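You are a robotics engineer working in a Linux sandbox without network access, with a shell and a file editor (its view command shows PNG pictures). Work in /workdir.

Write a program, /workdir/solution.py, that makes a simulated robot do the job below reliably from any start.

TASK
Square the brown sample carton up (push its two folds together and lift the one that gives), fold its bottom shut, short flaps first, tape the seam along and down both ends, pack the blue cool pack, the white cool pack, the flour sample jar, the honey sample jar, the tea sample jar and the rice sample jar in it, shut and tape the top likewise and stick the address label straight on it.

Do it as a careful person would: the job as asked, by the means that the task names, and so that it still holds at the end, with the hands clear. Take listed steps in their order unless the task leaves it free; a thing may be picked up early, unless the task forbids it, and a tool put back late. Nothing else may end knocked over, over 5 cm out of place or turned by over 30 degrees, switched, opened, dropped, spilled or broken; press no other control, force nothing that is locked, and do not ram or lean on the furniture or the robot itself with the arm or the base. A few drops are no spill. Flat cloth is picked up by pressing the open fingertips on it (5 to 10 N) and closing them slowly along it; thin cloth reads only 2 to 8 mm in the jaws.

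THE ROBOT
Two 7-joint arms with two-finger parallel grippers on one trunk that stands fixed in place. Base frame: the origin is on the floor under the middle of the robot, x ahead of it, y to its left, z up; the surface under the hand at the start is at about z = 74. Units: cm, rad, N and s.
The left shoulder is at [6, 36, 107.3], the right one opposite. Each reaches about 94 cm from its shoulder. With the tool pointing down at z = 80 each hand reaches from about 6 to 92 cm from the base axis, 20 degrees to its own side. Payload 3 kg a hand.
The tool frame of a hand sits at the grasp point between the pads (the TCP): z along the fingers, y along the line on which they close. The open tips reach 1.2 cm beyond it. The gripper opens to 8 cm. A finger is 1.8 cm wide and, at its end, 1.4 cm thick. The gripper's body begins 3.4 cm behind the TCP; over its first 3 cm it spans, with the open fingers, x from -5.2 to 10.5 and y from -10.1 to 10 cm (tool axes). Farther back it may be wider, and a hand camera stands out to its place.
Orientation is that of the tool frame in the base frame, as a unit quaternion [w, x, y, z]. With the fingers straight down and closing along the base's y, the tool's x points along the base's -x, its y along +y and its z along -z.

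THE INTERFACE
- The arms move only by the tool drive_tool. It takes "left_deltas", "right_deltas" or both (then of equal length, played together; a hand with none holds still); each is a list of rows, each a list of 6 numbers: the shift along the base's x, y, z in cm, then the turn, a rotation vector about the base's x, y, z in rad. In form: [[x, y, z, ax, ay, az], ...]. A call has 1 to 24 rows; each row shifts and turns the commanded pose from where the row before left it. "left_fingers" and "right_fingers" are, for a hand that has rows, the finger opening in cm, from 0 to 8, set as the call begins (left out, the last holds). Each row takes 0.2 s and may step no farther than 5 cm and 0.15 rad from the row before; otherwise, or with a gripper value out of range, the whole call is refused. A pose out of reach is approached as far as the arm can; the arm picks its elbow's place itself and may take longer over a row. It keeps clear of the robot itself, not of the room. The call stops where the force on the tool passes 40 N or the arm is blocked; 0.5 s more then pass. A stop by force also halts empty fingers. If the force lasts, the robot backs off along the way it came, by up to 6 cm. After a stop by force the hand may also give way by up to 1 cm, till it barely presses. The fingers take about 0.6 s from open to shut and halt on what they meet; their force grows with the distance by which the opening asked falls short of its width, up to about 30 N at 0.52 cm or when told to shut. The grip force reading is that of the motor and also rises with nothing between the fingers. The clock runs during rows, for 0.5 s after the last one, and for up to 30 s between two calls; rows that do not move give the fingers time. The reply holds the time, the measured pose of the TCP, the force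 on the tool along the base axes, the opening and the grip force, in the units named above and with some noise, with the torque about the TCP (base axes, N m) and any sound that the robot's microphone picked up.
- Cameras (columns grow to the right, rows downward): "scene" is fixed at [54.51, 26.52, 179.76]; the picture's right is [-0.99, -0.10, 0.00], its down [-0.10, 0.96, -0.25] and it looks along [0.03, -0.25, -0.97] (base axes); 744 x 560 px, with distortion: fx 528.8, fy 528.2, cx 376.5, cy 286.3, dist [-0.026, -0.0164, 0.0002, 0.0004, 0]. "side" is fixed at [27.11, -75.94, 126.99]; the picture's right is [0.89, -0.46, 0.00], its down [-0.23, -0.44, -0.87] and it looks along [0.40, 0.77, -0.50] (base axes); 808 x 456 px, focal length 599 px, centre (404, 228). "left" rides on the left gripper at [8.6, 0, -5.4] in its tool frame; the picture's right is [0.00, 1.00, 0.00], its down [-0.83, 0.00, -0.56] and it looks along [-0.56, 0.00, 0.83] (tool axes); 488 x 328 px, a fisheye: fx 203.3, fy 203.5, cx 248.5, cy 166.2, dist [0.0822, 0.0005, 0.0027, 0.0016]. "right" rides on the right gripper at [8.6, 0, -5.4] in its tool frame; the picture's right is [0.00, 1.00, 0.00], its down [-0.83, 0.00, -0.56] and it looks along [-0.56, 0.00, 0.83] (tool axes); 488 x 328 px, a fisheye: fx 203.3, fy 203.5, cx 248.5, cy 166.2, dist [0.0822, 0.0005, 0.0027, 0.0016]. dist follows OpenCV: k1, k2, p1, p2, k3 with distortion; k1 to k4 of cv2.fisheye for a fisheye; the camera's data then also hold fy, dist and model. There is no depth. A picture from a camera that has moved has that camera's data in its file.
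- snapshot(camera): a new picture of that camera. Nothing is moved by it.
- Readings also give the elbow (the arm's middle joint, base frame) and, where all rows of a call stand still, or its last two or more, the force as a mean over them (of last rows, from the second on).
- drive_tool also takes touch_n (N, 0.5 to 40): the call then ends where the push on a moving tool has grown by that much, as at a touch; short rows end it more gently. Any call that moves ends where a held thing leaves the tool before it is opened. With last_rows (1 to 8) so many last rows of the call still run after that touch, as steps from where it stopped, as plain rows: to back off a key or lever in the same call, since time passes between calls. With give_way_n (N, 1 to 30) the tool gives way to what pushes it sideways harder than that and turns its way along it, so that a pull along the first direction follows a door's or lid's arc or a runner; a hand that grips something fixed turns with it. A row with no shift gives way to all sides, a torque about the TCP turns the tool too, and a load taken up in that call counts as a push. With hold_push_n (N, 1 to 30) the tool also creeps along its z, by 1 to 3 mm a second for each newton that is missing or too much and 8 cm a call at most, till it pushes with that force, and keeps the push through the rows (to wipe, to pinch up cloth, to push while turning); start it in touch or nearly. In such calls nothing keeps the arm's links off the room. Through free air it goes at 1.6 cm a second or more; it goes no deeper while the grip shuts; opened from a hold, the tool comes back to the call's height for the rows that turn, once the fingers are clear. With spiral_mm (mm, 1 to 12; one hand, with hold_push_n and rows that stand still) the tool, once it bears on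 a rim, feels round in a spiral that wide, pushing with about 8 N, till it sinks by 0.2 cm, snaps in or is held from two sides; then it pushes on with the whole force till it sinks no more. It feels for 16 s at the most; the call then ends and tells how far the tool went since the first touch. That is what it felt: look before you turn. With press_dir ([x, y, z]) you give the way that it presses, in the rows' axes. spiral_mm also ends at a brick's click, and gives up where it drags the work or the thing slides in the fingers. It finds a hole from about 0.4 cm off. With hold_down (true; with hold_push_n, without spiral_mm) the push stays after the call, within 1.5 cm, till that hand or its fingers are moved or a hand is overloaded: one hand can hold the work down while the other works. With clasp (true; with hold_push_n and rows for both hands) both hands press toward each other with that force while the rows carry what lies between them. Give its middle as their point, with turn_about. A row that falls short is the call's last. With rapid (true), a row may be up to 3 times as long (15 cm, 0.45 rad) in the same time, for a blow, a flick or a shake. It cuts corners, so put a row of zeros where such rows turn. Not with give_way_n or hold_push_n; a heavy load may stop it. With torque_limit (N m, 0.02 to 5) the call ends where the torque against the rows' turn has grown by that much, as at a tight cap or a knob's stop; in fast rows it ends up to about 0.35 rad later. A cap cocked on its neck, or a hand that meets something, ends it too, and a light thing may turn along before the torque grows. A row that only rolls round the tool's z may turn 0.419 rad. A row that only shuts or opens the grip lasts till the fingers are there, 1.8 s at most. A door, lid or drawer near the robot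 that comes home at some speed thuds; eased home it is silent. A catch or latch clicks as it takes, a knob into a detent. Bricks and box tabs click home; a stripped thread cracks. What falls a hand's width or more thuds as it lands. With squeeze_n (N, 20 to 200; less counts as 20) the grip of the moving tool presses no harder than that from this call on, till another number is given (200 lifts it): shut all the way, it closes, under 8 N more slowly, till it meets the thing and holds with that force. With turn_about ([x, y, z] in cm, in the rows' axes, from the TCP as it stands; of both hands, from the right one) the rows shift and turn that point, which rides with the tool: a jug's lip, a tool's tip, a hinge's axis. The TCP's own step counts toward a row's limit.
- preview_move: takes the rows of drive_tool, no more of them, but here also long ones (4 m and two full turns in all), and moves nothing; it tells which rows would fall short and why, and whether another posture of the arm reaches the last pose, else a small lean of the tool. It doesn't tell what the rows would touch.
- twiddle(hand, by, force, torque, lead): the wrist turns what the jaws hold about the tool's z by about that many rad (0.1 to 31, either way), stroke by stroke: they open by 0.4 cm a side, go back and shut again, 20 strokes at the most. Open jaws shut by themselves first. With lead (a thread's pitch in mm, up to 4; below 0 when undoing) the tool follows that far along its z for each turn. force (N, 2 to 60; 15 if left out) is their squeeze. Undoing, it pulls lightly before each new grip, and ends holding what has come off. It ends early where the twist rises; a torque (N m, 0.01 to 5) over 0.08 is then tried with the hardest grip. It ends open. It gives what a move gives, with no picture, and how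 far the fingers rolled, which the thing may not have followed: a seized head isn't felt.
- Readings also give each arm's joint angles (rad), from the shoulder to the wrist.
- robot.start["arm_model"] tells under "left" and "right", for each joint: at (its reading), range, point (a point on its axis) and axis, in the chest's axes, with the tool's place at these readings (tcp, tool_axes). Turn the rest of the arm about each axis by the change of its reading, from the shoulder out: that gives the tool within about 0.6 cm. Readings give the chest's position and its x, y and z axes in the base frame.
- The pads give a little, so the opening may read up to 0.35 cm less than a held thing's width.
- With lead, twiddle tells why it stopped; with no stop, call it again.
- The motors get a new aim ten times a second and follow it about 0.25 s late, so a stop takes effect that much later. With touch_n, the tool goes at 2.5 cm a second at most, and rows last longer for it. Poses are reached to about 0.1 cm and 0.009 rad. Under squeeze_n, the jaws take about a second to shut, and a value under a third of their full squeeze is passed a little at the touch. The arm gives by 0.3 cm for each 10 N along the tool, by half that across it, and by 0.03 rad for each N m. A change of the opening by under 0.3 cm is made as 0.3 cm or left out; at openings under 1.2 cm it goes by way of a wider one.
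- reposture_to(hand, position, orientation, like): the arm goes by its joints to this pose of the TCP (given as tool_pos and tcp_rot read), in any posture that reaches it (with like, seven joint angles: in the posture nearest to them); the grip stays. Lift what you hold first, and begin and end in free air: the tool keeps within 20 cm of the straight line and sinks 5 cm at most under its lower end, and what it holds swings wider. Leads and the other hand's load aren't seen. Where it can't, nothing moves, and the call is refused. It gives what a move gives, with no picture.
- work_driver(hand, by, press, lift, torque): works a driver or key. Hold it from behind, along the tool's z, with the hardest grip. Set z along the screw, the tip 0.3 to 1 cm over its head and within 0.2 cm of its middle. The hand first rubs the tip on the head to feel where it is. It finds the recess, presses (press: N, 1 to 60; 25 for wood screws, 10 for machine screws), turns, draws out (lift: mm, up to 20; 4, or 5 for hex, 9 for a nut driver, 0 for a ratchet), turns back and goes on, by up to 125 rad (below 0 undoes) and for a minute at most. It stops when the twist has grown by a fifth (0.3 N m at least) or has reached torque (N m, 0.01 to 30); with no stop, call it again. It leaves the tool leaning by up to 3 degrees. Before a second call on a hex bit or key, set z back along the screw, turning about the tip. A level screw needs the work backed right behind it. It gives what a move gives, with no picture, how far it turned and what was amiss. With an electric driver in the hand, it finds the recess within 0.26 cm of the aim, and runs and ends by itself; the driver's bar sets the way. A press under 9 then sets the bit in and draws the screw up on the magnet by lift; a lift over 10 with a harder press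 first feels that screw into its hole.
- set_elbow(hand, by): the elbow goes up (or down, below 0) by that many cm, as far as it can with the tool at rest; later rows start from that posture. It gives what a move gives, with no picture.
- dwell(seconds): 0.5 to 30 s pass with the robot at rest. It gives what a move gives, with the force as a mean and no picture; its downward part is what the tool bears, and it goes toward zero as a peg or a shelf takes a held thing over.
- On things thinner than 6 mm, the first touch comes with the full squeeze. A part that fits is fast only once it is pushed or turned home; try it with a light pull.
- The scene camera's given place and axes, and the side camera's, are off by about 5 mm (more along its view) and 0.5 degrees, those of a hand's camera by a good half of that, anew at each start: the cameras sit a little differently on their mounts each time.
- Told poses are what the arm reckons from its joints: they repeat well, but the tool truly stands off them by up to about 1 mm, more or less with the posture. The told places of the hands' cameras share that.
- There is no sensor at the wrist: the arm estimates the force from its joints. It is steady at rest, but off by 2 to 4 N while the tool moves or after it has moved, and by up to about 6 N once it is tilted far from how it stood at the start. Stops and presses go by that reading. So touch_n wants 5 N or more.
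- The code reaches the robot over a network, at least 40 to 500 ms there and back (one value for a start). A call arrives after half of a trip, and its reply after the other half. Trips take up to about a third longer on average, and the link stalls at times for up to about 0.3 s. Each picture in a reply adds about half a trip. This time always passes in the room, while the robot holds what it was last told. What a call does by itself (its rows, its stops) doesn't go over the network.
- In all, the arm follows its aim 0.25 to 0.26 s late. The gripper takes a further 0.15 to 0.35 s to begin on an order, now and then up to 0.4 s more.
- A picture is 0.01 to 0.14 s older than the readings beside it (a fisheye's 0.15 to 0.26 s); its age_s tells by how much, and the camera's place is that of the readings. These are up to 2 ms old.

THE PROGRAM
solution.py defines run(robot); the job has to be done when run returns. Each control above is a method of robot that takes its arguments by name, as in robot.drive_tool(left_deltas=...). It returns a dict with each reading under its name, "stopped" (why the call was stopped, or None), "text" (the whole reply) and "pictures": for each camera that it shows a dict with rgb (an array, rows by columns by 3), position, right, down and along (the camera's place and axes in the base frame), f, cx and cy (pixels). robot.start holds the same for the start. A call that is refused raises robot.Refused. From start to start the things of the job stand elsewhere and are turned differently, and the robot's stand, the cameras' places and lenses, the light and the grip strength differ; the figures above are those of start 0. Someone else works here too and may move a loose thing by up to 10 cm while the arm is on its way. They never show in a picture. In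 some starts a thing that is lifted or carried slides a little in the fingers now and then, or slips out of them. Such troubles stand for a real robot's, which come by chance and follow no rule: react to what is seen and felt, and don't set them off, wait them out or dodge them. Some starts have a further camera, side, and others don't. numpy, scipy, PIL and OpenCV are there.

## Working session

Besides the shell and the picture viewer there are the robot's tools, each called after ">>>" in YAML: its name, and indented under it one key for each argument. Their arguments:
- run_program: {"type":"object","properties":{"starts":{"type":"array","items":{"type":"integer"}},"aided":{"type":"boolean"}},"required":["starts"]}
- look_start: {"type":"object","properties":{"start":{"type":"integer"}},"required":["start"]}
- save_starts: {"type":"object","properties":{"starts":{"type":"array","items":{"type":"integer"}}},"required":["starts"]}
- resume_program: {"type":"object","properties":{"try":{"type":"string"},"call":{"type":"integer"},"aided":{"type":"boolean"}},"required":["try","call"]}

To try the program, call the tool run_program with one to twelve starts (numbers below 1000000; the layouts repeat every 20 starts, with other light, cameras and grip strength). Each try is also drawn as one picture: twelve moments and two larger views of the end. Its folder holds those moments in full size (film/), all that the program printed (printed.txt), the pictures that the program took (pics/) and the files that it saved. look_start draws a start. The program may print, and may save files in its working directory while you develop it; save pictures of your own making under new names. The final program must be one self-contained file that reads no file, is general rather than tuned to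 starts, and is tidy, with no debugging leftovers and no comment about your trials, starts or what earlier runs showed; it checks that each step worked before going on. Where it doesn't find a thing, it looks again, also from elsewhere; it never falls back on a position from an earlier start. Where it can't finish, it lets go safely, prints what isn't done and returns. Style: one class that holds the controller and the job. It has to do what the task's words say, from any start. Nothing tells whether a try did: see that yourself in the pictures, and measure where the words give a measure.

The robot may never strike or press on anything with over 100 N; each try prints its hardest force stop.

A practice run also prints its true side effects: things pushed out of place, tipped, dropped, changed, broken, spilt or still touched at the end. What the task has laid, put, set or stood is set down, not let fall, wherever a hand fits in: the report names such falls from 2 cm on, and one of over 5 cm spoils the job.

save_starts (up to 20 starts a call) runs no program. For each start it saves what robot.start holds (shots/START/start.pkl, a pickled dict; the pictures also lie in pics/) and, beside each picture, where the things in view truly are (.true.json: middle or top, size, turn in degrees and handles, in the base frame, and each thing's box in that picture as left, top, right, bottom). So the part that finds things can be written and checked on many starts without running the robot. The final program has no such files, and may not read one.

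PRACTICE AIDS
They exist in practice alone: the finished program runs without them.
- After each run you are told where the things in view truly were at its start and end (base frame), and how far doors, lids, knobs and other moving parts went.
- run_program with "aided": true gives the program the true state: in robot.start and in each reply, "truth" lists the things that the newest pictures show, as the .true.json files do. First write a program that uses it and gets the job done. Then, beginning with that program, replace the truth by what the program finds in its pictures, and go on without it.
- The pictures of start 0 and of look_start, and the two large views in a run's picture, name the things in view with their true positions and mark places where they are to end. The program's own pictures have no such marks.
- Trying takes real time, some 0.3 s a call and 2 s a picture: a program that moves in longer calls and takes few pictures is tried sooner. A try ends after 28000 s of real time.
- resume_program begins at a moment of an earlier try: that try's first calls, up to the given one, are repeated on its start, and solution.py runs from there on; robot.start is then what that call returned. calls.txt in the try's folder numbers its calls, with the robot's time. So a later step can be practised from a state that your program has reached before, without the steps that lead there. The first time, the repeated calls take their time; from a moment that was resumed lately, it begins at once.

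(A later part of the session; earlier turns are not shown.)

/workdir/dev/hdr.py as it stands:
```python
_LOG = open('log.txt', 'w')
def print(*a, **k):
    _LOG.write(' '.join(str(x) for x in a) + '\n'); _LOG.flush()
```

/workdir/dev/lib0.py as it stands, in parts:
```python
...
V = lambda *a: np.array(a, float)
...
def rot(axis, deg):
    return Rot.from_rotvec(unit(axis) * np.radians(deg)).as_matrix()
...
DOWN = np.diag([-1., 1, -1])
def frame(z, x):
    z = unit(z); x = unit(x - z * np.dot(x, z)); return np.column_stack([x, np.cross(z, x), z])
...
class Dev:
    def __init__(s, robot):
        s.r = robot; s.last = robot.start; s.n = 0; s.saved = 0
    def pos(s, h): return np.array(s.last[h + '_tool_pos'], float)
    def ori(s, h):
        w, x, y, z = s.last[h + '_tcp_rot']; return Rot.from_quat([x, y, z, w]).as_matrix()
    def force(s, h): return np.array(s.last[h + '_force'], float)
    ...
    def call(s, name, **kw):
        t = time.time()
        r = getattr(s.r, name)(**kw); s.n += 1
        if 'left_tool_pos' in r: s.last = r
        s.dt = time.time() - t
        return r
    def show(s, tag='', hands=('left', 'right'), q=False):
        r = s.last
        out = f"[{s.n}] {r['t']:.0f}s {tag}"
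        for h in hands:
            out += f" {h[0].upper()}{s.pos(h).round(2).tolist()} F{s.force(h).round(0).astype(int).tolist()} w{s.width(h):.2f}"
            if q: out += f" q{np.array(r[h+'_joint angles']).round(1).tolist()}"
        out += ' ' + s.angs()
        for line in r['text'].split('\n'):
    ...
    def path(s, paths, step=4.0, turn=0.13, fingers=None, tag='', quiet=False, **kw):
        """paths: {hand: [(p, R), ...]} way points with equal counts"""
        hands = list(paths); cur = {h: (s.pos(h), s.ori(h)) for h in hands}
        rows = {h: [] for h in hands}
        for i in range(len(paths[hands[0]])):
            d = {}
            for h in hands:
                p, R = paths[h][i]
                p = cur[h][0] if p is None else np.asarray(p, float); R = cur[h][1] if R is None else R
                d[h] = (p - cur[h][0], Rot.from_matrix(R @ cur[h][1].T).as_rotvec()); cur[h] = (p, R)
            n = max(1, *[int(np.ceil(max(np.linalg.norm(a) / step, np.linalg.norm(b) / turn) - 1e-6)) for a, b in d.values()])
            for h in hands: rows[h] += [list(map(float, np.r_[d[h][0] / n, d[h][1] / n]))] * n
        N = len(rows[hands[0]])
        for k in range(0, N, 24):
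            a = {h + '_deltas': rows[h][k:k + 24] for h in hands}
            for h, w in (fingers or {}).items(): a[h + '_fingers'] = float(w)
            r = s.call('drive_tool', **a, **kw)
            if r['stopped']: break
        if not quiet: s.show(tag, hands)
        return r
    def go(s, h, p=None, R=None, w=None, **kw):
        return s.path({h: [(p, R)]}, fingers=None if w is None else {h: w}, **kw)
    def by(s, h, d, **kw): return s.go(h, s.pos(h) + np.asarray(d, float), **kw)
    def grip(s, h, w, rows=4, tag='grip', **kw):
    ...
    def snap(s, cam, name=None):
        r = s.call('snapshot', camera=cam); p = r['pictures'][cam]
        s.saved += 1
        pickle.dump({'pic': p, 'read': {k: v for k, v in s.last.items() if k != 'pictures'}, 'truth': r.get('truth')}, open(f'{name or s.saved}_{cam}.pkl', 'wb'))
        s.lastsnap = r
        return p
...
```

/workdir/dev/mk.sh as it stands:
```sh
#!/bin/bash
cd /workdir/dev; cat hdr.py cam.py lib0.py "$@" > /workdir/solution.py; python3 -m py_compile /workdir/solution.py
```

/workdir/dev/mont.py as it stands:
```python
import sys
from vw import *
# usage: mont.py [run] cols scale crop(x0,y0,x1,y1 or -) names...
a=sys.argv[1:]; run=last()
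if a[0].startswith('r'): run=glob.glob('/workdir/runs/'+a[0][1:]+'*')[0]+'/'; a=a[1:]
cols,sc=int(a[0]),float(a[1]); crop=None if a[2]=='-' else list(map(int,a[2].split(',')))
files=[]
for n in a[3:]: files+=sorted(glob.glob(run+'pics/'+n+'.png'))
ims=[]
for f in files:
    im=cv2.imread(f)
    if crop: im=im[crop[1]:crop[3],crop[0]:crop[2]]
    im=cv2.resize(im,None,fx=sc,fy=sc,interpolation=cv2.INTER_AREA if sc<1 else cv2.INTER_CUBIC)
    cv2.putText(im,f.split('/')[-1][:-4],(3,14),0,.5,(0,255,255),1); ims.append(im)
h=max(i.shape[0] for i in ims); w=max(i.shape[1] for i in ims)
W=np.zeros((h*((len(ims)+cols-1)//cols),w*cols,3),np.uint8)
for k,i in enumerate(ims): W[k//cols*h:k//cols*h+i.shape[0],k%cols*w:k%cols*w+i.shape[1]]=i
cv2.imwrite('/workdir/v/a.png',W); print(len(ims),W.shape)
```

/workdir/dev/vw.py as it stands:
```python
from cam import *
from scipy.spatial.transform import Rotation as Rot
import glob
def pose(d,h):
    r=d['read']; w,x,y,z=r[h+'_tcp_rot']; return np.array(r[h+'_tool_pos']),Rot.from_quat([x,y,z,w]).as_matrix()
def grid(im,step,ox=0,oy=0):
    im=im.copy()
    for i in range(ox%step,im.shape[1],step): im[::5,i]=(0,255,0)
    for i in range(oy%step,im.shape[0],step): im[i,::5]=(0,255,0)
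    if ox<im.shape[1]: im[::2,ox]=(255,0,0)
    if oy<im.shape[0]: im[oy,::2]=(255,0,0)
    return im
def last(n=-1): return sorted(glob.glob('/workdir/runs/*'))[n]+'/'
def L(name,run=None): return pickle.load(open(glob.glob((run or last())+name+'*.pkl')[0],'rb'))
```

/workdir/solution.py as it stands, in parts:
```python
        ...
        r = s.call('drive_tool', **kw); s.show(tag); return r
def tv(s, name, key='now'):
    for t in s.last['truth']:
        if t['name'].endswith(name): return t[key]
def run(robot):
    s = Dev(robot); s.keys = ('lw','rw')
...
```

```bash
cd /workdir/dev && python3 - <<'EOF'
s=open('lib0.py').read()
s=s.replace("s.r = robot; s.last = robot.start; s.n = 0; s.saved = 0","s.r = robot; s.last = robot.start; s.n = 0; s.saved = 0; s.cmd = {h: (s.pos(h), s.ori(h)) for h in ('left', 'right')}")
s=s.replace("""        s.dt = time.time() - t
""","""        s.dt = time.time() - t
        for h in ('left', 'right'):
            if name == 'drive_tool' and h + '_deltas' in kw:
                p, R = s.cmd[h]
                for d in kw[h + '_deltas']:
                    p = p + np.array(d[:3]); R = Rot.from_rotvec(d[3:]).as_matrix() @ R
                s.cmd[h] = (p, R)
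            if name in ('reposture_to',) or r['stopped'] or 'out of reach' in r['text'] or 'hold_push_n' in kw or 'give_way_n' in kw: s.cmd[h] = (s.pos(h), s.ori(h))
""")
s=s.replace("cur = {h: (s.pos(h), s.ori(h)) for h in hands}","cur = {h: s.cmd[h] for h in hands}")
s=s.replace("return s.go(h, s.pos(h) + np.asarray(d, float), **kw)","return s.go(h, s.cmd[h][0] + np.asarray(d, float), **kw)")
s+='''    def tv(s, name, key='now'):
        for t in s.last['truth']:
            if t['name'].endswith(name): return t[key]
'''
open('lib0.py','w').write(s)
EOF
cat > e4.py <<'EOF'
def run(robot):
    s = Dev(robot); s.keys = ('lw','rw')
    s.cmd['left'] = (V(59,3.3,75.35), frame(-Z,Y)); s.cmd['right'] = (V(59.05,-31.67,81.66), rot(X,9) @ DOWN)
    RR = rot(X, 9) @ DOWN
    pad = V(0,-4,1.2); tip = V(0,4,1.2)
    def shift(a): return np.interp(a, [23, 50, 70, 80], [0, 10, 14, 15])
    def LP(a):
        t = np.interp(a, [23, 48, 70, 80], [0, 0, 19, 28]); R = rot(X, -t) @ frame(-Z, Y)
        # inner tip corner at the fold
        return (V(59, 3.45 - shift(a), 74.15 + 1.8 * np.sin(np.radians(t))) - R @ V(-.9, 0, 1.2), R)
    def RP(a):
        r = np.radians(a)
        return (V(59, -20.6 - shift(a) - 17 * np.cos(r) - .35 * np.sin(r) + .35, 74.35 + 17 * np.sin(r) - .8) - RR @ pad, RR)
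    for a0, a1 in ((23, 30), (30, 50), (50, 70), (70, 80)):
        A = np.linspace(a0, a1, 7)[1:]
        s.path({'left': [LP(a) for a in A], 'right': [RP(a) for a in A]}, tag=f'arc{a1}')
    s.snap('side')
    # press with the inner finger
    s.by('right', V(0,0,-.5), step=.2)
    s.snap('side')
    s.by('left', V(0,3,1), step=.5)
    s.by('left', V(0,15,25))
    p0 = s.cmd['right'][0] + RR @ tip; a0 = s.tv('left wall'); 
    def TP(a, lift=0):
        R = rot(X, np.interp(a, [80, 95], [9, -3])) @ DOWN
        r, r0 = np.radians(a), np.radians(a0)
        return (p0 + V(0, 17 * (np.cos(r0) - np.cos(r)), 17 * (np.sin(r) - np.sin(r0)) + lift) - R @ tip, R)
    s.path({'right': [TP(a) for a in np.linspace(a0, 100, 6)[1:]]}, tag='100')
    s.path({'right': [TP(a) for a in np.linspace(100, 130, 6)[1:]]}, tag='130')
    s.snap('side')
    s.path({'right': [TP(a, (130-a)*.02) for a in np.linspace(130, 100, 8)[1:]]}, tag='back')
    s.by('right', V(0,0,3), step=.5); s.call('dwell', seconds=3); s.show(); s.snap('side')
EOF
./mk.sh e4.py
```

```text
(no output)
```

>>> resume_program:
  try: "009_start9"
  call: 21
  aided: true

```text
start 9: the program crashed; ended at 35 s after 9 calls; force stops 2, the hardest at 40 N; side effects: out carton right is still touched; out carton back is still touched; picture: runs/010_start9/film.png
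truly, at the start (base frame, cm): brown sample carton middle [59.0, -8.5, 74.2], turned -90.0 degrees; blue cool pack middle [45.9, 35.7, 75.2], turned -120.0 degrees; brown sample carton inside top [54.5, -8.5, 82.8], turned -90.0 degrees; white cool pack middle [57.3, 36.7, 75.2], turned -44.0 degrees; flour sample jar middle [48.5, 10.0, 76.0], turned -102.0 degrees; honey sample jar middle [44.9, 18.2, 76.0], turned 13.0 degrees; tea sample jar middle [57.0, 10.0, 76.0], turned -75.0 degrees; rice sample jar middle [44.9, 26.5, 76.0], turned 106.0 degrees; address label middle [72.0, 16.5, 81.5], turned -90.0 degrees; brown sample carton left bottom flap middle [50.0, -5.0, 74.9], turned to 0.0 degrees (shut 90.0, open 0.0); brown sample carton front bottom flap middle [49.6, -8.5, 74.2], turned to 0.0 degrees (shut 90.0, open 0.0); brown sample carton left wall middle [59.0, -5.0, 74.9], turned to 2.0 degrees (shut 90.0, open 0.0); brown sample carton back bottom flap middle [49.6, -25.5, 75.2], turned to 0.0 degrees (shut 90.0, open 0.0); brown sample carton left top flap middle [68.0, -5.0, 74.9], turned to 0.0 degrees (shut 90.0, open 0.0); brown sample carton back wall middle [59.0, -25.5, 75.2], turned to 178.0 degrees (shut 90.0, open 0.0); brown sample carton front top flap middle [68.4, -8.5, 74.2], turned to 0.0 degrees (shut 90.0, open 0.0)
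truly, at the end (base frame, cm): brown sample carton middle [59.1, -23.2, 74.2], turned -90.0 degrees; blue cool pack middle [45.9, 35.7, 75.2], turned -120.0 degrees; brown sample carton inside top [54.6, -23.2, 82.8], turned -90.0 degrees; white cool pack middle [57.3, 36.7, 75.2], turned -44.0 degrees; flour sample jar middle [48.5, 10.0, 76.0], turned -102.0 degrees; honey sample jar middle [44.9, 18.2, 76.0], turned 13.0 degrees; tea sample jar middle [57.0, 10.0, 76.0], turned -75.0 degrees; rice sample jar middle [44.9, 26.5, 76.0], turned 106.0 degrees; address label middle [72.0, 16.5, 81.5], turned -90.0 degrees; brown sample carton back wall middle [59.1, -26.3, 91.3], turned to 100.6 degrees (shut 90.0, open 0.0); brown sample carton right wall middle [59.1, -36.9, 82.7], turned to 79.4 degrees (shut 90.0, open 0.0); brown sample carton back bottom flap middle [49.7, -26.3, 91.3], turned to 0.0 degrees (shut 90.0, open 0.0); brown sample carton back top flap middle [68.5, -26.2, 91.3], turned to 0.0 degrees (shut 90.0, open 0.0); brown sample carton right bottom flap middle [50.1, -37.0, 82.7], turned to -0.0 degrees (shut 90.0, open 0.0); brown sample carton right top flap middle [68.1, -36.8, 82.7], turned to -0.0 degrees (shut 90.0, open 0.0); red tape gun middle [60.9, -52.1, 76.9], turned 10.0 degrees
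truly, parts that move: brown sample carton left bottom flap turns from 90 (shut) to 0 (open) degrees: 0 at the start, 0 to 0 on the way, 0 at the end; brown sample carton front bottom flap turns from 90 (shut) to 0 (open) degrees: 0 at the start, 0 to 0 on the way, 0 at the end; brown sample carton left wall turns from 90 (shut) to 0 (open) degrees: 2 at the start, 2 to 82.3 on the way, 81.2 at the end; brown sample carton back bottom flap turns from 90 (shut) to 0 (open) degrees: 0 at the start, 0 to 0 on the way, 0 at the end; brown sample carton left top flap turns from 90 (shut) to 0 (open) degrees: 0 at the start, 0 to 0 on the way, 0 at the end; brown sample carton back wall turns from 90 (shut) to 0 (open) degrees: 178 at the start, 97.7 to 178 on the way, 100.6 at the end; brown sample carton front top flap turns from 90 (shut) to 0 (open) degrees: 0 at the start, 0 to 0 on the way, 0 at the end; brown sample carton right wall turns from 90 (shut) to 0 (open) degrees: 2 at the start, 2 to 82.3 on the way, 79.4 at the end
Traceback (most recent call last):
  File "solution.py", line 186, in run
    s.path({'right': [TP(a) for a in np.linspace(a0, 100, 6)[1:]]}, tag='100')
                                     ~~~~~~~~~~~^^^^^^^^^^^^
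TypeError: unsupported operand type(s) for -: 'int' and 'NoneType'
```

```bash
/workdir/dev/lg; cd /workdir/dev; python3 mont.py 4 .8 150,60,650,456 '*side'
```

```text
/workdir/runs/010_start9/
[1] 25s arc30 L[59.07,1.99,75.34] F[0,6,3] w3.99 R[58.96,-34.15,83.86] F[1,-6,-1] w7.99 C[58.9,-10.9,74.3]y-90t1 lw=28 rw=28
[2] 26s arc50 L[59.1,-0.09,75.34] F[-1,2,3] w3.99 R[58.89,-35.52,85.4] F[0,-5,-1] w7.99 C[58.9,-13.1,74.5]y-90t1 lw=32 rw=32
     | stopped in row 4 (left hand): the force on the tool passed its limit at 40 N (the readings are from after the stop); the commanded pose is now the mea
[3] 27s arc70 L[59.1,-0.22,75.33] F[-4,2,4] w3.99 R[58.91,-35.71,85.58] F[1,-5,1] w7.99 C[58.9,-13.2,74.6]y-90t2 lw=31 rw=31
     | stopped in row 2 (left hand): the force on the tool passed its limit at 40 N (the readings are from after the stop); the commanded pose is now the mea
[4] 29s arc80 L[59.13,-10.09,75.68] F[-1,5,2] w3.99 R[59.12,-34.85,92.32] F[0,-5,5] w7.99 C[59.1,-23.7,74.5]y-90t2 lw=82 rw=82
[6] 30s  R[59.15,-34.82,92.09] F[1,-5,10] w7.99 C[59.1,-23.7,74.2]y-90t0 lw=81 rw=81
[8] 32s  L[59.0,-7.24,76.69] F[1,-1,4] w3.99 C[59.1,-23.7,74.2]y-90t0 lw=81 rw=81
[9] 34s  L[59.05,7.78,101.64] F[0,0,2] w3.99 C[59.1,-23.2,74.2]y-90t0 rw=79
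    s.path({'right': [TP(a) for a in np.linspace(a0, 100, 6)[1:]]}, tag='100')
                                     ~~~~~~~~~~~^^^^^^^^^^^^
    delta = np.subtract(stop, start, dtype=type(dt))
TypeError: unsupported operand type(s) for -: 'int' and 'NoneType'
3 (317, 1600, 3)
```

View /workdir/v/a.png

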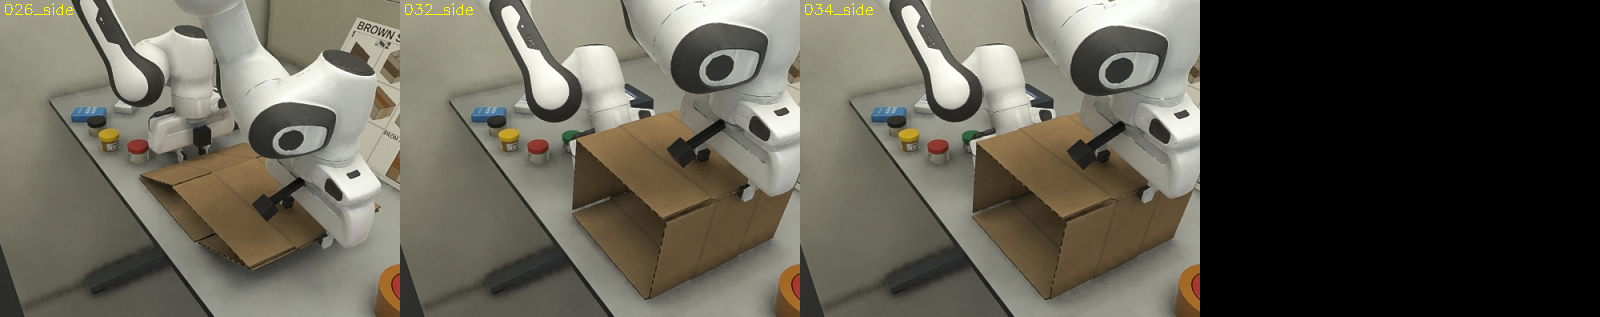

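```bash
cd /workdir/dev && cat > e4.py <<'EOF'
def run(robot):
    s = Dev(robot); s.keys = ('lw','rw','kw')
    def wall():
        for n, f in (('left wall', 1), ('right wall', 1), ('back wall', -1)):
            a = s.tv(n)
            if a is not None: return a if f > 0 else 180 - a
    RR = rot(X, 9) @ DOWN; tip = V(0,4,1.2)
    s.cmd['right'] = (s.pos('right') + V(0,0.1,-.3), RR)
    p0 = s.cmd['right'][0] + RR @ tip; a0 = wall()
    def TP(a, lift=0):
        R = rot(X, np.interp(a, [80, 95], [9, -3])) @ DOWN
        r, r0 = np.radians(a), np.radians(a0)
        return (p0 + V(0, 17 * (np.cos(r0) - np.cos(r)), 17 * (np.sin(r) - np.sin(r0)) + lift) - R @ tip, R)
    s.path({'right': [TP(a) for a in np.linspace(a0, 100, 6)[1:]]}, tag='100')
    s.path({'right': [TP(a) for a in np.linspace(100, 130, 6)[1:]]}, tag='130')
    s.path({'right': [TP(a) for a in np.linspace(130, 150, 6)[1:]]}, tag='150')
    s.snap('side')
    for i in range(6): s.by('right', V(0,0,2), step=.5)
    s.call('dwell', seconds=3); s.show(); s.snap('side')
    s.call('dwell', seconds=10); s.show()
    s.go('left', V(59,0,100), frame(-Z,Y))
EOF
./mk.sh e4.py
```

```text
(no output)
```

>>> resume_program:
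  try: "010_start9"
  call: 30
  aided: true

```text
start 9: the program ran to its end; ended at 63 s after 14 calls; force stops 3, the hardest at 52 N; side effects: none; picture: runs/011_start9/film.png
truly, at the start (base frame, cm): brown sample carton middle [59.0, -8.5, 74.2], turned -90.0 degrees; blue cool pack middle [45.9, 35.7, 75.2], turned -120.0 degrees; brown sample carton inside top [54.5, -8.5, 82.8], turned -90.0 degrees; white cool pack middle [57.3, 36.7, 75.2], turned -44.0 degrees; flour sample jar middle [48.5, 10.0, 76.0], turned -102.0 degrees; honey sample jar middle [44.9, 18.2, 76.0], turned 13.0 degrees; tea sample jar middle [57.0, 10.0, 76.0], turned -75.0 degrees; rice sample jar middle [44.9, 26.5, 76.0], turned 106.0 degrees; address label middle [72.0, 16.5, 81.5], turned -90.0 degrees; brown sample carton left bottom flap middle [50.0, -5.0, 74.9], turned to 0.0 degrees (shut 90.0, open 0.0); brown sample carton front bottom flap middle [49.6, -8.5, 74.2], turned to 0.0 degrees (shut 90.0, open 0.0); brown sample carton left wall middle [59.0, -5.0, 74.9], turned to 2.0 degrees (shut 90.0, open 0.0); brown sample carton back bottom flap middle [49.6, -25.5, 75.2], turned to 0.0 degrees (shut 90.0, open 0.0); brown sample carton left top flap middle [68.0, -5.0, 74.9], turned to 0.0 degrees (shut 90.0, open 0.0); brown sample carton back wall middle [59.0, -25.5, 75.2], turned to 178.0 degrees (shut 90.0, open 0.0); brown sample carton front top flap middle [68.4, -8.5, 74.2], turned to 0.0 degrees (shut 90.0, open 0.0)
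truly, at the end (base frame, cm): brown sample carton middle [59.6, -21.7, 74.2], turned -90.0 degrees; blue cool pack middle [45.9, 35.7, 75.2], turned -120.0 degrees; white cool pack middle [57.3, 36.7, 75.2], turned -44.0 degrees; flour sample jar middle [48.5, 10.0, 76.0], turned -102.0 degrees; honey sample jar middle [44.9, 18.2, 76.0], turned 13.0 degrees; tea sample jar middle [57.0, 10.0, 76.0], turned -75.0 degrees; rice sample jar middle [44.9, 26.5, 76.0], turned 106.0 degrees; address label middle [72.0, 16.5, 81.5], turned -90.0 degrees; brown sample carton back wall middle [59.6, -25.9, 91.0], turned to 104.5 degrees (shut 90.0, open 0.0); brown sample carton back bottom flap middle [50.3, -26.0, 91.0], turned to 0.0 degrees (shut 90.0, open 0.0); brown sample carton back top flap middle [69.0, -25.9, 91.0], turned to 0.0 degrees (shut 90.0, open 0.0); brown sample carton left wall middle [59.6, -11.6, 82.6], turned to 75.5 degrees (shut 90.0, open 0.0); brown sample carton left bottom flap middle [50.6, -11.7, 82.6], turned to 0.0 degrees (shut 90.0, open 0.0); brown sample carton left top flap middle [68.6, -11.6, 82.6], turned to 0.0 degrees (shut 90.0, open 0.0); brown sample carton right wall middle [59.7, -36.0, 82.6], turned to 75.5 degrees (shut 90.0, open 0.0); brown sample carton right bottom flap middle [50.7, -36.0, 82.5], turned to -0.0 degrees (shut 90.0, open 0.0)
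truly, parts that move: brown sample carton left bottom flap turns from 90 (shut) to 0 (open) degrees: 0 at the start, 0 to 0 on the way, 0 at the end; brown sample carton front bottom flap turns from 90 (shut) to 0 (open) degrees: 0 at the start, 0 to 0.1 on the way, 0.1 at the end; brown sample carton left wall turns from 90 (shut) to 0 (open) degrees: 2 at the start, 2 to 134.9 on the way, 75.5 at the end; brown sample carton back bottom flap turns from 90 (shut) to 0 (open) degrees: 0 at the start, 0 to 0 on the way, 0 at the end; brown sample carton left top flap turns from 90 (shut) to 0 (open) degrees: 0 at the start, 0 to 0 on the way, 0 at the end; brown sample carton back wall turns from 90 (shut) to 0 (open) degrees: 178 at the start, 45.1 to 178 on the way, 104.5 at the end; brown sample carton front top flap turns from 90 (shut) to 0 (open) degrees: 0 at the start, 0 to 0 on the way, 0 at the end; brown sample carton right wall turns from 90 (shut) to 0 (open) degrees: 22.7 at the start, 22.7 to 134.9 on the way, 75.5 at the end
```

```bash
/workdir/dev/lg; cd /workdir/dev; tail -3 ../runs/010*/calls.txt; python3 mont.py 4 .8 150,60,650,456 '*side'
```

```text
/workdir/runs/011_start9/
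[1] 36s 100 R[59.14,-28.36,92.93] F[0,-1,11] w7.99 C[59.1,-22.4,74.2]y-90t0 kw=82 rw=98
[2] 38s 130 R[58.99,-20.38,88.82] F[0,1,3] w7.99 C[59.0,-23.5,74.2]y-90t0 kw=48 lw=132 rw=132
[3] 39s 150 R[59.61,-17.87,87.99] F[0,1,1] w7.99 C[59.6,-21.6,74.2]y-90t0 kw=45 lw=135 rw=135
     | stopped in row 5 (right hand): the force on the tool passed its limit at 52 N (the readings are from after the stop); the commanded pose is now the me
[5] 40s  R[59.56,-18.01,89.93] F[1,-1,-1] w7.99 C[59.6,-21.7,74.2]y-90t0 kw=55 lw=125 rw=125
[6] 42s  R[59.56,-18.04,91.9] F[1,-1,0] w7.99 C[59.6,-21.7,74.2]y-90t0 kw=69 lw=111 rw=111
[7] 43s  R[59.62,-18.01,93.89] F[2,-1,-1] w7.99 C[59.6,-21.7,74.2]y-90t0 kw=101 lw=79 rw=79
[8] 45s  R[59.62,-17.99,95.87] F[1,-2,-2] w7.99 C[59.6,-21.7,74.2]y-90t0 kw=104 lw=76 rw=76
[9] 46s  R[59.6,-18.02,97.89] F[1,-2,-1] w7.99 C[59.6,-21.7,74.2]y-90t0 kw=104 lw=76 rw=76
[10] 47s  R[59.6,-18.03,99.89] F[1,-1,0] w7.99 C[59.6,-21.7,74.2]y-90t0 kw=104 lw=76 rw=76
[11] 51s  L[59.06,7.84,101.63] F[-1,-1,3] w3.99 R[59.6,-18.03,99.89] F[1,-1,0] w7.99 C[59.6,-21.7,74.2]y-90t0 kw=104 lw=76 rw=76
[13] 62s  L[59.06,7.84,101.63] F[-1,-1,3] w3.99 R[59.6,-18.03,99.89] F[1,-1,0] w7.99 C[59.6,-21.7,74.2]y-90t0 kw=104 lw=76 rw=76
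[14] 63s  L[58.94,-0.19,100.04] F[-1,2,3] w3.99 C[59.6,-21.7,74.2]y-90t0 kw=104 lw=76 rw=76
28 30.2 s snapshot
29 32.2 s drive_tool
30 34.5 s drive_tool
2 (317, 1600, 3)
```

```bash
cd /workdir/dev
cat > kin.py <<'EOF'
import numpy as np
from scipy.spatial.transform import Rotation as Rot
class Arm:
    def __init__(s, m, chest=(0, 0, 107.3)):
        s.at = np.array(m['at']); s.lo, s.hi = np.array(m['range']).T
        s.pt = np.array(m['point']) + chest; s.ax = np.array(m['axis']); s.ax /= np.linalg.norm(s.ax, axis=1)[:, None]
        s.tcp = np.array(m['tcp']) + chest; s.R = np.array(m['tool_axes']).T
    def fk(s, q):
        R = np.eye(3); t = np.zeros(3); P = []; A = []
        for i in range(7):
            P.append(R @ s.pt[i] + t); A.append(R @ s.ax[i])
            a = s.ax[i]; K = np.array([[0, -a[2], a[1]], [a[2], 0, -a[0]], [-a[1], a[0], 0]]); d = q[i] - s.at[i]
            Ri = np.eye(3) + np.sin(d) * K + (1 - np.cos(d)) * K @ K
            t = t + R @ (s.pt[i] - Ri @ s.pt[i]); R = R @ Ri
        return R @ s.tcp + t, R @ s.R, np.array(P), np.array(A)
    def ik(s, p, R, q, n=60, center=0.0):
        q = np.array(q, float)
        for it in range(n):
            p0, R0, P, A = s.fk(q)
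            e = np.r_[(p - p0) / 30, Rot.from_matrix(R @ R0.T).as_rotvec()]
            if np.linalg.norm(e) < 2e-4 and (not center or it > 15): break
            J = np.vstack([np.cross(A, p0 - P).T / 30, A.T])
            m = (2 * q - s.lo - s.hi) / (s.hi - s.lo); w = 1 / (1 + 20 * m ** 8)
            Jw = J * w; Ji = Jw.T @ np.linalg.inv(Jw @ J.T + 1e-4 * np.eye(6))
            dq = Ji @ e
            if center: dq += (np.eye(7) - Ji @ J) @ (-center * m ** 5)
            dq *= min(1, .3 / np.abs(dq).max()); q = np.clip(q + dq, s.lo + .01, s.hi - .01)
        return q, np.linalg.norm(e)
    def margin(s, q): return np.minimum(q - s.lo, s.hi - q)
    def follow(s, poses, q, center=0.2):
        p0, R0 = s.fk(q)[:2]; out = []
        for p, R in poses:
            rv = Rot.from_matrix(R @ R0.T).as_rotvec(); n = int(max(np.linalg.norm(p - p0) / 6, np.linalg.norm(rv) / .25)) + 1
            for k in range(1, n + 1): q, e = s.ik(p0 + (p - p0) * k / n, Rot.from_rotvec(rv * k / n).as_matrix() @ R0, q, center=center)
            out.append((q, e)); p0, R0 = p, R
        return out
EOF
cat > t_ik.py <<'EOF'
from kin import *; from lib0 import *
st=pickle.load(open('../shots/9/start.pkl','rb')); A={h:Arm(st['arm_model'][h]) for h in ('left','right')}
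print(A['right'].fk([ 0.24,0.65,-0.5,1.77,0.23,0.7,1.26])[0],'vs 72.31 -51.41 88.18')
def gun(roller,s,al,ug=3.5):
    a=np.radians(al); u=-np.cos(a)*s-np.sin(a)*Z; v=-np.sin(a)*s+np.cos(a)*Z
    return roller-(23.26-ug)*u+3.08*v, np.column_stack([-u,v,np.cross(s,Z)])
for cx,cy in ((45,-15),(50,-15),(58,-15),(50,-5),(58,-5)):
  for psi in (0,25,45,65,90):
    o=f'c=({cx},{cy}) psi={psi}:'
    for top in (93.4,84.9):
        s=V(-np.sin(np.radians(psi)),np.cos(np.radians(psi)),0); c=V(cx,cy,top)
        poses=[(V(50,-45,105),DOWN),gun(c-16*s+5*Z,s,90),gun(c-13.5*s-5*Z,s,90),gun(c-12*s+1.2*Z,s,80),gun(c+1.2*Z,s,50),gun(c+12*s+1.2*Z,s,30),gun(c+13.5*s-5*Z,s,30),gun(c+13.5*s-5*Z,s,60)]
        r=A['right'].follow(poses,A['right'].at)[1:]
        M=np.array([A['right'].margin(q) for q,e in r]); 
        o+=f'  top{top:.0f} err={max(e for q,e in r):.3f} margin={M.min():.2f} j{M.min(0).argmin()+1} elbowz={min(A["right"].fk(q)[2][3][2] for q,e in r):.0f}'
    print(o)
EOF
python3 t_ik.py
```

```text
[ 72.26 -51.65  88.24] vs 72.31 -51.41 88.18
c=(45,-15) psi=0:  top93 err=0.232 margin=0.01 j5 elbowz=106  top85 err=0.574 margin=0.01 j4 elbowz=99
c=(45,-15) psi=25:  top93 err=0.074 margin=0.01 j5 elbowz=101  top85 err=0.082 margin=0.01 j5 elbowz=100
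c=(45,-15) psi=45:  top93 err=0.255 margin=0.01 j5 elbowz=100  top85 err=0.075 margin=0.01 j5 elbowz=103
c=(45,-15) psi=65:  top93 err=0.568 margin=0.01 j4 elbowz=95  top85 err=0.241 margin=0.01 j4 elbowz=104
c=(45,-15) psi=90:  top93 err=1.027 margin=0.01 j4 elbowz=111  top85 err=1.342 margin=0.01 j4 elbowz=111
c=(50,-15) psi=0:  top93 err=0.251 margin=0.01 j5 elbowz=107  top85 err=0.575 margin=0.01 j5 elbowz=101
c=(50,-15) psi=25:  top93 err=0.142 margin=0.01 j5 elbowz=101  top85 err=0.137 margin=0.01 j5 elbowz=101
c=(50,-15) psi=45:  top93 err=0.314 margin=0.01 j5 elbowz=100  top85 err=0.002 margin=0.01 j5 elbowz=104
c=(50,-15) psi=65:  top93 err=0.194 margin=0.01 j4 elbowz=113  top85 err=0.012 margin=0.01 j4 elbowz=108
c=(50,-15) psi=90:  top93 err=1.060 margin=0.01 j4 elbowz=111  top85 err=1.335 margin=0.01 j4 elbowz=111
c=(58,-15) psi=0:  top93 err=0.268 margin=0.01 j5 elbowz=106  top85 err=0.557 margin=0.01 j5 elbowz=102
c=(58,-15) psi=25:  top93 err=0.178 margin=0.01 j5 elbowz=102  top85 err=0.183 margin=0.01 j5 elbowz=102
c=(58,-15) psi=45:  top93 err=0.475 margin=0.01 j5 elbowz=101  top85 err=0.021 margin=0.01 j5 elbowz=106
c=(58,-15) psi=65:  top93 err=0.000 margin=0.11 j4 elbowz=126  top85 err=0.000 margin=0.15 j4 elbowz=115
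c=(58,-15) psi=90:  top93 err=0.154 margin=0.01 j4 elbowz=128  top85 err=0.012 margin=0.01 j4 elbowz=125
c=(50,-5) psi=0:  top93 err=0.591 margin=0.01 j5 elbowz=103  top85 err=0.707 margin=0.01 j5 elbowz=100
c=(50,-5) psi=25:  top93 err=0.057 margin=0.01 j5 elbowz=101  top85 err=0.413 margin=0.01 j1 elbowz=100
c=(50,-5) psi=45:  top93 err=0.229 margin=0.01 j5 elbowz=101  top85 err=0.170 margin=0.01 j5 elbowz=102
c=(50,-5) psi=65:  top93 err=0.297 margin=0.01 j5 elbowz=108  top85 err=0.001 margin=0.05 j5 elbowz=107
c=(50,-5) psi=90:  top93 err=0.000 margin=0.06 j4 elbowz=111  top85 err=0.000 margin=0.08 j4 elbowz=109
c=(58,-5) psi=0:  top93 err=0.443 margin=0.01 j5 elbowz=104  top85 err=0.451 margin=0.01 j5 elbowz=100
c=(58,-5) psi=25:  top93 err=0.128 margin=0.01 j5 elbowz=102  top85 err=0.185 margin=0.01 j5 elbowz=101
c=(58,-5) psi=45:  top93 err=0.303 margin=0.01 j5 elbowz=102  top85 err=0.116 margin=0.01 j5 elbowz=104
c=(58,-5) psi=65:  top93 err=0.062 margin=0.01 j5 elbowz=124  top85 err=0.001 margin=0.10 j5 elbowz=111
c=(58,-5) psi=90:  top93 err=0.000 margin=0.12 j4 elbowz=117  top85 err=0.000 margin=0.09 j4 elbowz=124
```

```bash
cd /workdir/dev
cat > e5.py <<'EOF'
def run(robot):
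    s = Dev(robot); s.keys = ('lw',)
    s.snap('side')
    def side_pose(sg, tilt, y, z):      # sg=+1 left hand; finger side face at y, lowest corner at z
        R = rot(X, -sg * tilt) @ frame(-Z, sg * Y)
        return (V(59, y, z + (1.8 * np.sin(np.radians(tilt)) if tilt > 0 else 0)) - R @ V(-.9, 0, 1.2), R)
    def strad(tilt, y, z):
        R = rot(X, -tilt) @ DOWN
        return (V(59, y, z + 1.4 * np.sin(np.radians(tilt))) - R @ V(0, 4, 1.2), R)
    cfgs = [(0, 0, 2, 0), (0, 0, 2, 2), (6, -6, 2, 0), ('s', 0, 2.5, 0), ('s', 0, 1.2, 0), ('s', -6, 2.5, 0), ('s', 0, 5, 0), (8, -8, 0, 2.5)]
    for lt, rt, ll, rl in cfgs:
        c = s.tv('carton', 'centre'); yl = c[1] + 12; yr = yl - 41
        LP = (lambda y, z: strad(5.5, y, z)) if lt == 's' else (lambda y, z: side_pose(1, lt, y, z))
        RP = lambda y, z: side_pose(-1, rt, y, z)
        s.path({'left': [LP(yl + 1, 85)], 'right': [RP(yr - 1, 85)]}, fingers={'left': 8 if lt == 's' else 4, 'right': 4}, quiet=True)
        s.path({'left': [LP(yl + 1, 74.12)], 'right': [RP(yr - 1, 74.12)]}, step=2.5, quiet=True)
        s.path({'left': [LP(yl - .45, 74.12)], 'right': [RP(yr + .45, 74.12)]}, step=.3, quiet=True)
        print('CFG', lt, rt, ll, rl)
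        s.path({'left': [LP(yl - .55, 74.12 + ll)], 'right': [RP(yr + .55, 74.12 + rl)]}, step=.5, tag='lift')
        o = ''
        for i in range(16):
            r = s.call('drive_tool', right_deltas=[[0,.1,0,0,0,0],[0]*6], left_deltas=[[0,-.1,0,0,0,0],[0]*6])
            o += f" {s.force('left')[1]:.0f}:{s.tv('left wall'):.1f}"
            if r['stopped'] or s.tv('left wall') > 4.5: break
        print(o); s.show()
        s.path({'left': [LP(yl + .2, 74.4)], 'right': [RP(yr - .2, 74.4)]}, step=.5, quiet=True)
        s.path({'left': [LP(yl + 1.2, 74.4), LP(yl + 1.2, 85)], 'right': [RP(yr - 1.2, 74.4), RP(yr - 1.2, 85)]}, tag='released')
        if s.tv('left wall') > 2.2:
            s.go('right', V(59, yl - 18, 85), quiet=True); s.go('right', V(59, yl - 18, 76.5), step=1.5, tag='flatten'); s.go('right', V(59, yl - 18, 85), quiet=True)
EOF
./mk.sh e5.py
```

```text
(no output)
```

>>> run_program:
  starts: [9]
  aided: true

```text
start 9: the program ran to its end; ended at 165 s after 137 calls; force stops 14, the hardest at 45 N; side effects: none; picture: runs/012_start9/film.png
truly, at the start (base frame, cm): brown sample carton middle [59.0, -8.5, 74.2], turned -90.0 degrees; blue cool pack middle [45.9, 35.7, 75.2], turned -120.0 degrees; brown sample carton inside top [54.5, -8.5, 82.8], turned -90.0 degrees; white cool pack middle [57.3, 36.7, 75.2], turned -44.0 degrees; flour sample jar middle [48.5, 10.0, 76.0], turned -102.0 degrees; honey sample jar middle [44.9, 18.2, 76.0], turned 13.0 degrees; tea sample jar middle [57.0, 10.0, 76.0], turned -75.0 degrees; rice sample jar middle [44.9, 26.5, 76.0], turned 106.0 degrees; address label middle [72.0, 16.5, 81.5], turned -90.0 degrees; brown sample carton left bottom flap middle [50.0,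 -5.0, 74.9], turned to 0.0 degrees (shut 90.0, open 0.0); brown sample carton front bottom flap middle [49.6, -8.5, 74.2], turned to 0.0 degrees (shut 90.0, open 0.0); brown sample carton left wall middle [59.0, -5.0, 74.9], turned to 2.0 degrees (shut 90.0, open 0.0); brown sample carton back bottom flap middle [49.6, -25.5, 75.2], turned to 0.0 degrees (shut 90.0, open 0.0); brown sample carton left top flap middle [68.0, -5.0, 74.9], turned to 0.0 degrees (shut 90.0, open 0.0); brown sample carton back wall middle [59.0, -25.5, 75.2], turned to 178.0 degrees (shut 90.0, open 0.0); brown sample carton front top flap middle [68.4, -8.5, 74.2], turned to 0.0 degrees (shut 90.0, open 0.0)
truly, at the end (base frame, cm): brown sample carton middle [59.5, -11.6, 74.2], turned -90.0 degrees; blue cool pack middle [45.9, 35.7, 75.2], turned -120.0 degrees; brown sample carton inside top [55.0, -11.6, 82.8], turned -90.0 degrees; white cool pack middle [57.3, 36.7, 75.2], turned -44.0 degrees; flour sample jar middle [48.5, 10.0, 76.0], turned -102.0 degrees; honey sample jar middle [44.9, 18.2, 76.0], turned 13.0 degrees; tea sample jar middle [54.4, 10.9, 76.3], turned -105.0 degrees; rice sample jar middle [44.9, 26.5, 76.0], turned 106.0 degrees; address label middle [72.0, 16.5, 81.5], turned -90.0 degrees; red tape gun middle [60.9, -52.1, 76.9], turned 10.0 degrees; brown sample carton left wall middle [59.5, -8.1, 74.9], turned to 2.0 degrees (shut 90.0, open 0.0); brown sample carton right wall middle [59.5, -32.1, 74.5], turned to 2.0 degrees (shut 90.0, open 0.0); brown sample carton left bottom flap middle [50.5, -8.1, 74.9], turned to 0.1 degrees (shut 90.0, open 0.0); brown sample carton back wall middle [59.5, -28.6, 75.2], turned to 178.0 degrees (shut 90.0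, open 0.0); brown sample carton right bottom flap middle [50.5, -32.1, 74.5], turned to 0.1 degrees (shut 90.0, open 0.0); brown sample carton left top flap middle [68.5, -8.1, 74.9], turned to 0.1 degrees (shut 90.0, open 0.0)
truly, parts that move: brown sample carton left bottom flap turns from 90 (shut) to 0 (open) degrees: 0 at the start, 0 to 0.1 on the way, 0.1 at the end; brown sample carton front bottom flap turns from 90 (shut) to 0 (open) degrees: 0 at the start, 0 to 0.2 on the way, 0.1 at the end; brown sample carton left wall turns from 90 (shut) to 0 (open) degrees: 2 at the start, 2 to 10.4 on the way, 2 at the end; brown sample carton back bottom flap turns from 90 (shut) to 0 (open) degrees: 0 at the start, 0 to 0 on the way, 0 at the end; brown sample carton left top flap turns from 90 (shut) to 0 (open) degrees: 0 at the start, 0 to 0.1 on the way, 0.1 at the end; brown sample carton back wall turns from 90 (shut) to 0 (open) degrees: 178 at the start, 169.6 to 178 on the way, 178 at the end; brown sample carton front top flap turns from 90 (shut) to 0 (open) degrees: 0 at the start, 0 to 0.1 on the way, 0.1 at the end; brown sample carton right wall turns from 90 (shut) to 0 (open) degrees: 2 at the start, 2 to 10.4 on the way, 2 at the end
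```

```bash
/workdir/dev/lg
```

```text
/workdir/runs/012_start9/
CFG 0 0 2 0
[5] 8s lift L[59.0,3.82,77.3] F[0,0,1] w3.99 R[58.97,-37.86,75.28] F[1,-1,0] w3.99 C[59.0,-8.0,74.2]y-90t0 lw=2
 0:2.0 0:2.0 -0:2.0 0:2.0 0:2.0 -0:2.0 -0:2.0 -0:2.0 -0:2.0 -1:2.0 1:2.0 0:2.0 -0:2.0 -0:2.0 -1:2.0 0:2.0
[21] 23s  L[59.01,2.22,77.3] F[0,0,2] w3.99 R[58.97,-36.34,75.28] F[1,-1,0] w3.99 C[59.1,-6.5,74.2]y-90t0 lw=2
[23] 26s released L[58.97,5.56,86.22] F[0,-1,2] w3.99 R[58.98,-39.61,86.21] F[0,-2,-1] w3.99 C[59.1,-5.1,74.2]y-91t0 lw=2
CFG 0 0 2 2
[27] 32s lift L[59.52,7.83,79.41] F[0,3,5] w3.99 R[58.97,-35.1,77.97] F[0,-1,0] w3.99 C[59.1,-5.2,74.2]y-91t0 lw=2
     | stopped in row 5 (left hand): the force on the tool passed its limit at 40 N (the readings are from after the stop); the commanded pose is now the mea
 2:2.0 2:2.0 -0:2.0 0:2.0 -0:2.0 1:2.0 1:2.0 2:2.0 1:2.0 1:2.0 2:2.0 2:2.0 2:2.0 3:2.0 3:2.0 2:2.0
[43] 49s  L[59.54,6.34,79.63] F[-2,2,8] w4.03 R[58.96,-33.41,78.04] F[1,-1,0] w3.99 C[59.2,-5.6,74.2]y-90t0 lw=2
[45] 51s released L[59.72,7.13,79.4] F[-1,0,6] w4.03 R[58.98,-34.94,76.56] F[1,-2,-1] w3.99 C[59.2,-6.2,74.2]y-90t0 lw=2
     | stopped in row 3 (left hand): the force on the tool passed its limit at 45 N (the readings are from after the stop); the commanded pose is now the mea
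CFG 6 -6 2 0
[49] 57s lift L[59.44,6.8,79.43] F[-1,1,4] w4.03 R[59.09,-35.67,76.12] F[1,-2,1] w3.99 C[59.2,-6.4,74.6]y-90t2 lw=2
     | stopped in row 8 (left hand): the force on the tool passed its limit at 40 N (the readings are from after the stop); the commanded pose is now the mea
 1:2.0 3:2.0 2:2.0 4:2.0 3:2.0 4:2.0 4:2.0 4:2.0 3:2.0 4:2.0 3:2.0 3:2.0 3:2.0 2:2.0 3:2.0 3:2.0
[65] 73s  L[59.5,5.14,79.74] F[-1,3,12] w4.03 R[59.15,-34.17,76.22] F[0,-5,3] w3.99 C[59.2,-7.1,74.5]y-89t2 lw=2
[67] 75s released L[59.69,6.12,79.47] F[-2,0,8] w4.03 R[59.14,-35.61,76.15] F[1,0,3] w3.99 C[59.5,-8.4,74.6]y-90t2 lw=2
     | stopped in row 3 (left hand): the force on the tool passed its limit at 44 N (the readings are from after the stop); the commanded pose is now the mea
CFG s 0 2.5 0
[71] 85s lift L[59.02,-0.6,78.22] F[0,7,0] w7.99 R[59.04,-38.01,76.02] F[-2,-8,11] w4.03 C[59.5,-8.6,75.8]y-90t4 lw=2
 9:2.0 10:2.0 12:2.0 10:2.0 11:2.0 12:2.0 12:2.0 13:2.0 13:2.0 14:2.0 14:2.0 14:2.0 15:2.0 16:2.0 16:2.0 12:2.0
[87] 100s  L[59.07,-1.92,78.07] F[0,12,1] w7.99 R[59.14,-36.49,76.2] F[-1,-11,15] w4.03 C[59.5,-9.9,75.7]y-90t4 lw=2
[89] 103s released L[59.0,0.89,86.7] F[-1,1,2] w7.99 R[58.99,-39.57,86.1] F[0,-2,-2] w3.99 C[59.3,-12.2,74.2]y-90t0 lw=2
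CFG s 0 1.2 0
[93] 110s lift L[59.06,-4.18,76.76] F[-1,11,1] w7.99 R[58.98,-42.06,75.28] F[0,-12,-1] w3.99 C[59.3,-12.2,74.8]y-90t1 lw=2
 14:2.0 16:2.0 18:2.3 20:2.3 22:2.3 23:2.2 26:2.2 29:2.0 32:2.0 33:2.0 35:2.0 38:2.0 -0:2.0
[106] 122s  L[59.32,-4.36,76.51] F[-1,0,1] w7.99 R[58.99,-41.93,75.27] F[0,-1,0] w3.99 C[59.5,-12.0,74.2]y-90t0 lw=2
     | stopped in row 2 (right hand): the force on the tool passed its limit at 40 N (the readings are from after the stop); the commanded pose is now the me
[108] 124s released L[59.05,-2.67,86.69] F[0,-1,1] w7.99 R[58.97,-43.41,86.18] F[1,-1,0] w3.99 C[59.5,-12.0,74.2]y-90t0 lw=2
CFG s -6 2.5 0
[112] 130s lift L[59.14,-3.84,78.12] F[-1,10,1] w7.99 R[58.92,-41.7,75.33] F[2,-12,-2] w3.99 C[59.5,-11.8,75.7]y-90t3 lw=2
 11:2.0 13:2.0 14:2.0 18:6.1
[116] 134s  L[59.27,-3.85,78.12] F[-1,18,3] w8.02 R[58.93,-41.65,75.33] F[1,-19,-1] w3.99 C[59.6,-11.8,75.4]y-91t5 lw=6
[118] 137s released L[59.03,-2.5,86.72] F[1,0,2] w7.99 R[58.91,-43.05,86.21] F[0,0,-1] w3.99 C[59.5,-11.8,74.2]y-90t0 lw=2
CFG s 0 5 0
[122] 144s lift L[59.13,-3.8,80.66] F[-1,5,1] w7.99 R[58.95,-41.49,75.25] F[1,-8,-1] w3.99 C[59.5,-11.7,77.4]y-90t7 lw=2
 8:2.0 10:2.0 12:2.0 14:2.0 17:2.0 17:7.1
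[128] 150s  L[59.26,-3.8,80.59] F[-2,17,3] w8.02 R[58.94,-41.42,75.27] F[0,-19,0] w3.99 C[59.6,-11.6,77.0]y-90t9 lw=7
[130] 154s released L[59.08,-2.35,86.6] F[0,-1,2] w7.99 R[58.96,-42.93,86.19] F[0,-2,-1] w3.99 C[59.5,-11.7,74.2]y-90t0 lw=2
CFG 8 -8 0 2.5
[134] 162s lift L[59.2,1.36,75.42] F[-2,13,6] w3.99 R[58.9,-41.29,77.89] F[2,-11,-1] w3.99 C[59.5,-11.6,74.5]y-90t1 lw=7
 15:10.4
[135] 162s  L[59.19,1.28,75.42] F[-2,15,8] w3.99 R[58.96,-41.28,77.94] F[2,-12,0] w3.99 C[59.5,-11.7,74.2]y-90t0 lw=10
[137] 165s released L[59.07,2.65,86.21] F[0,-1,2] w3.99 R[58.95,-42.52,86.34] F[1,-2,0] w3.99 C[59.5,-11.6,74.2]y-90t0 lw=2
```

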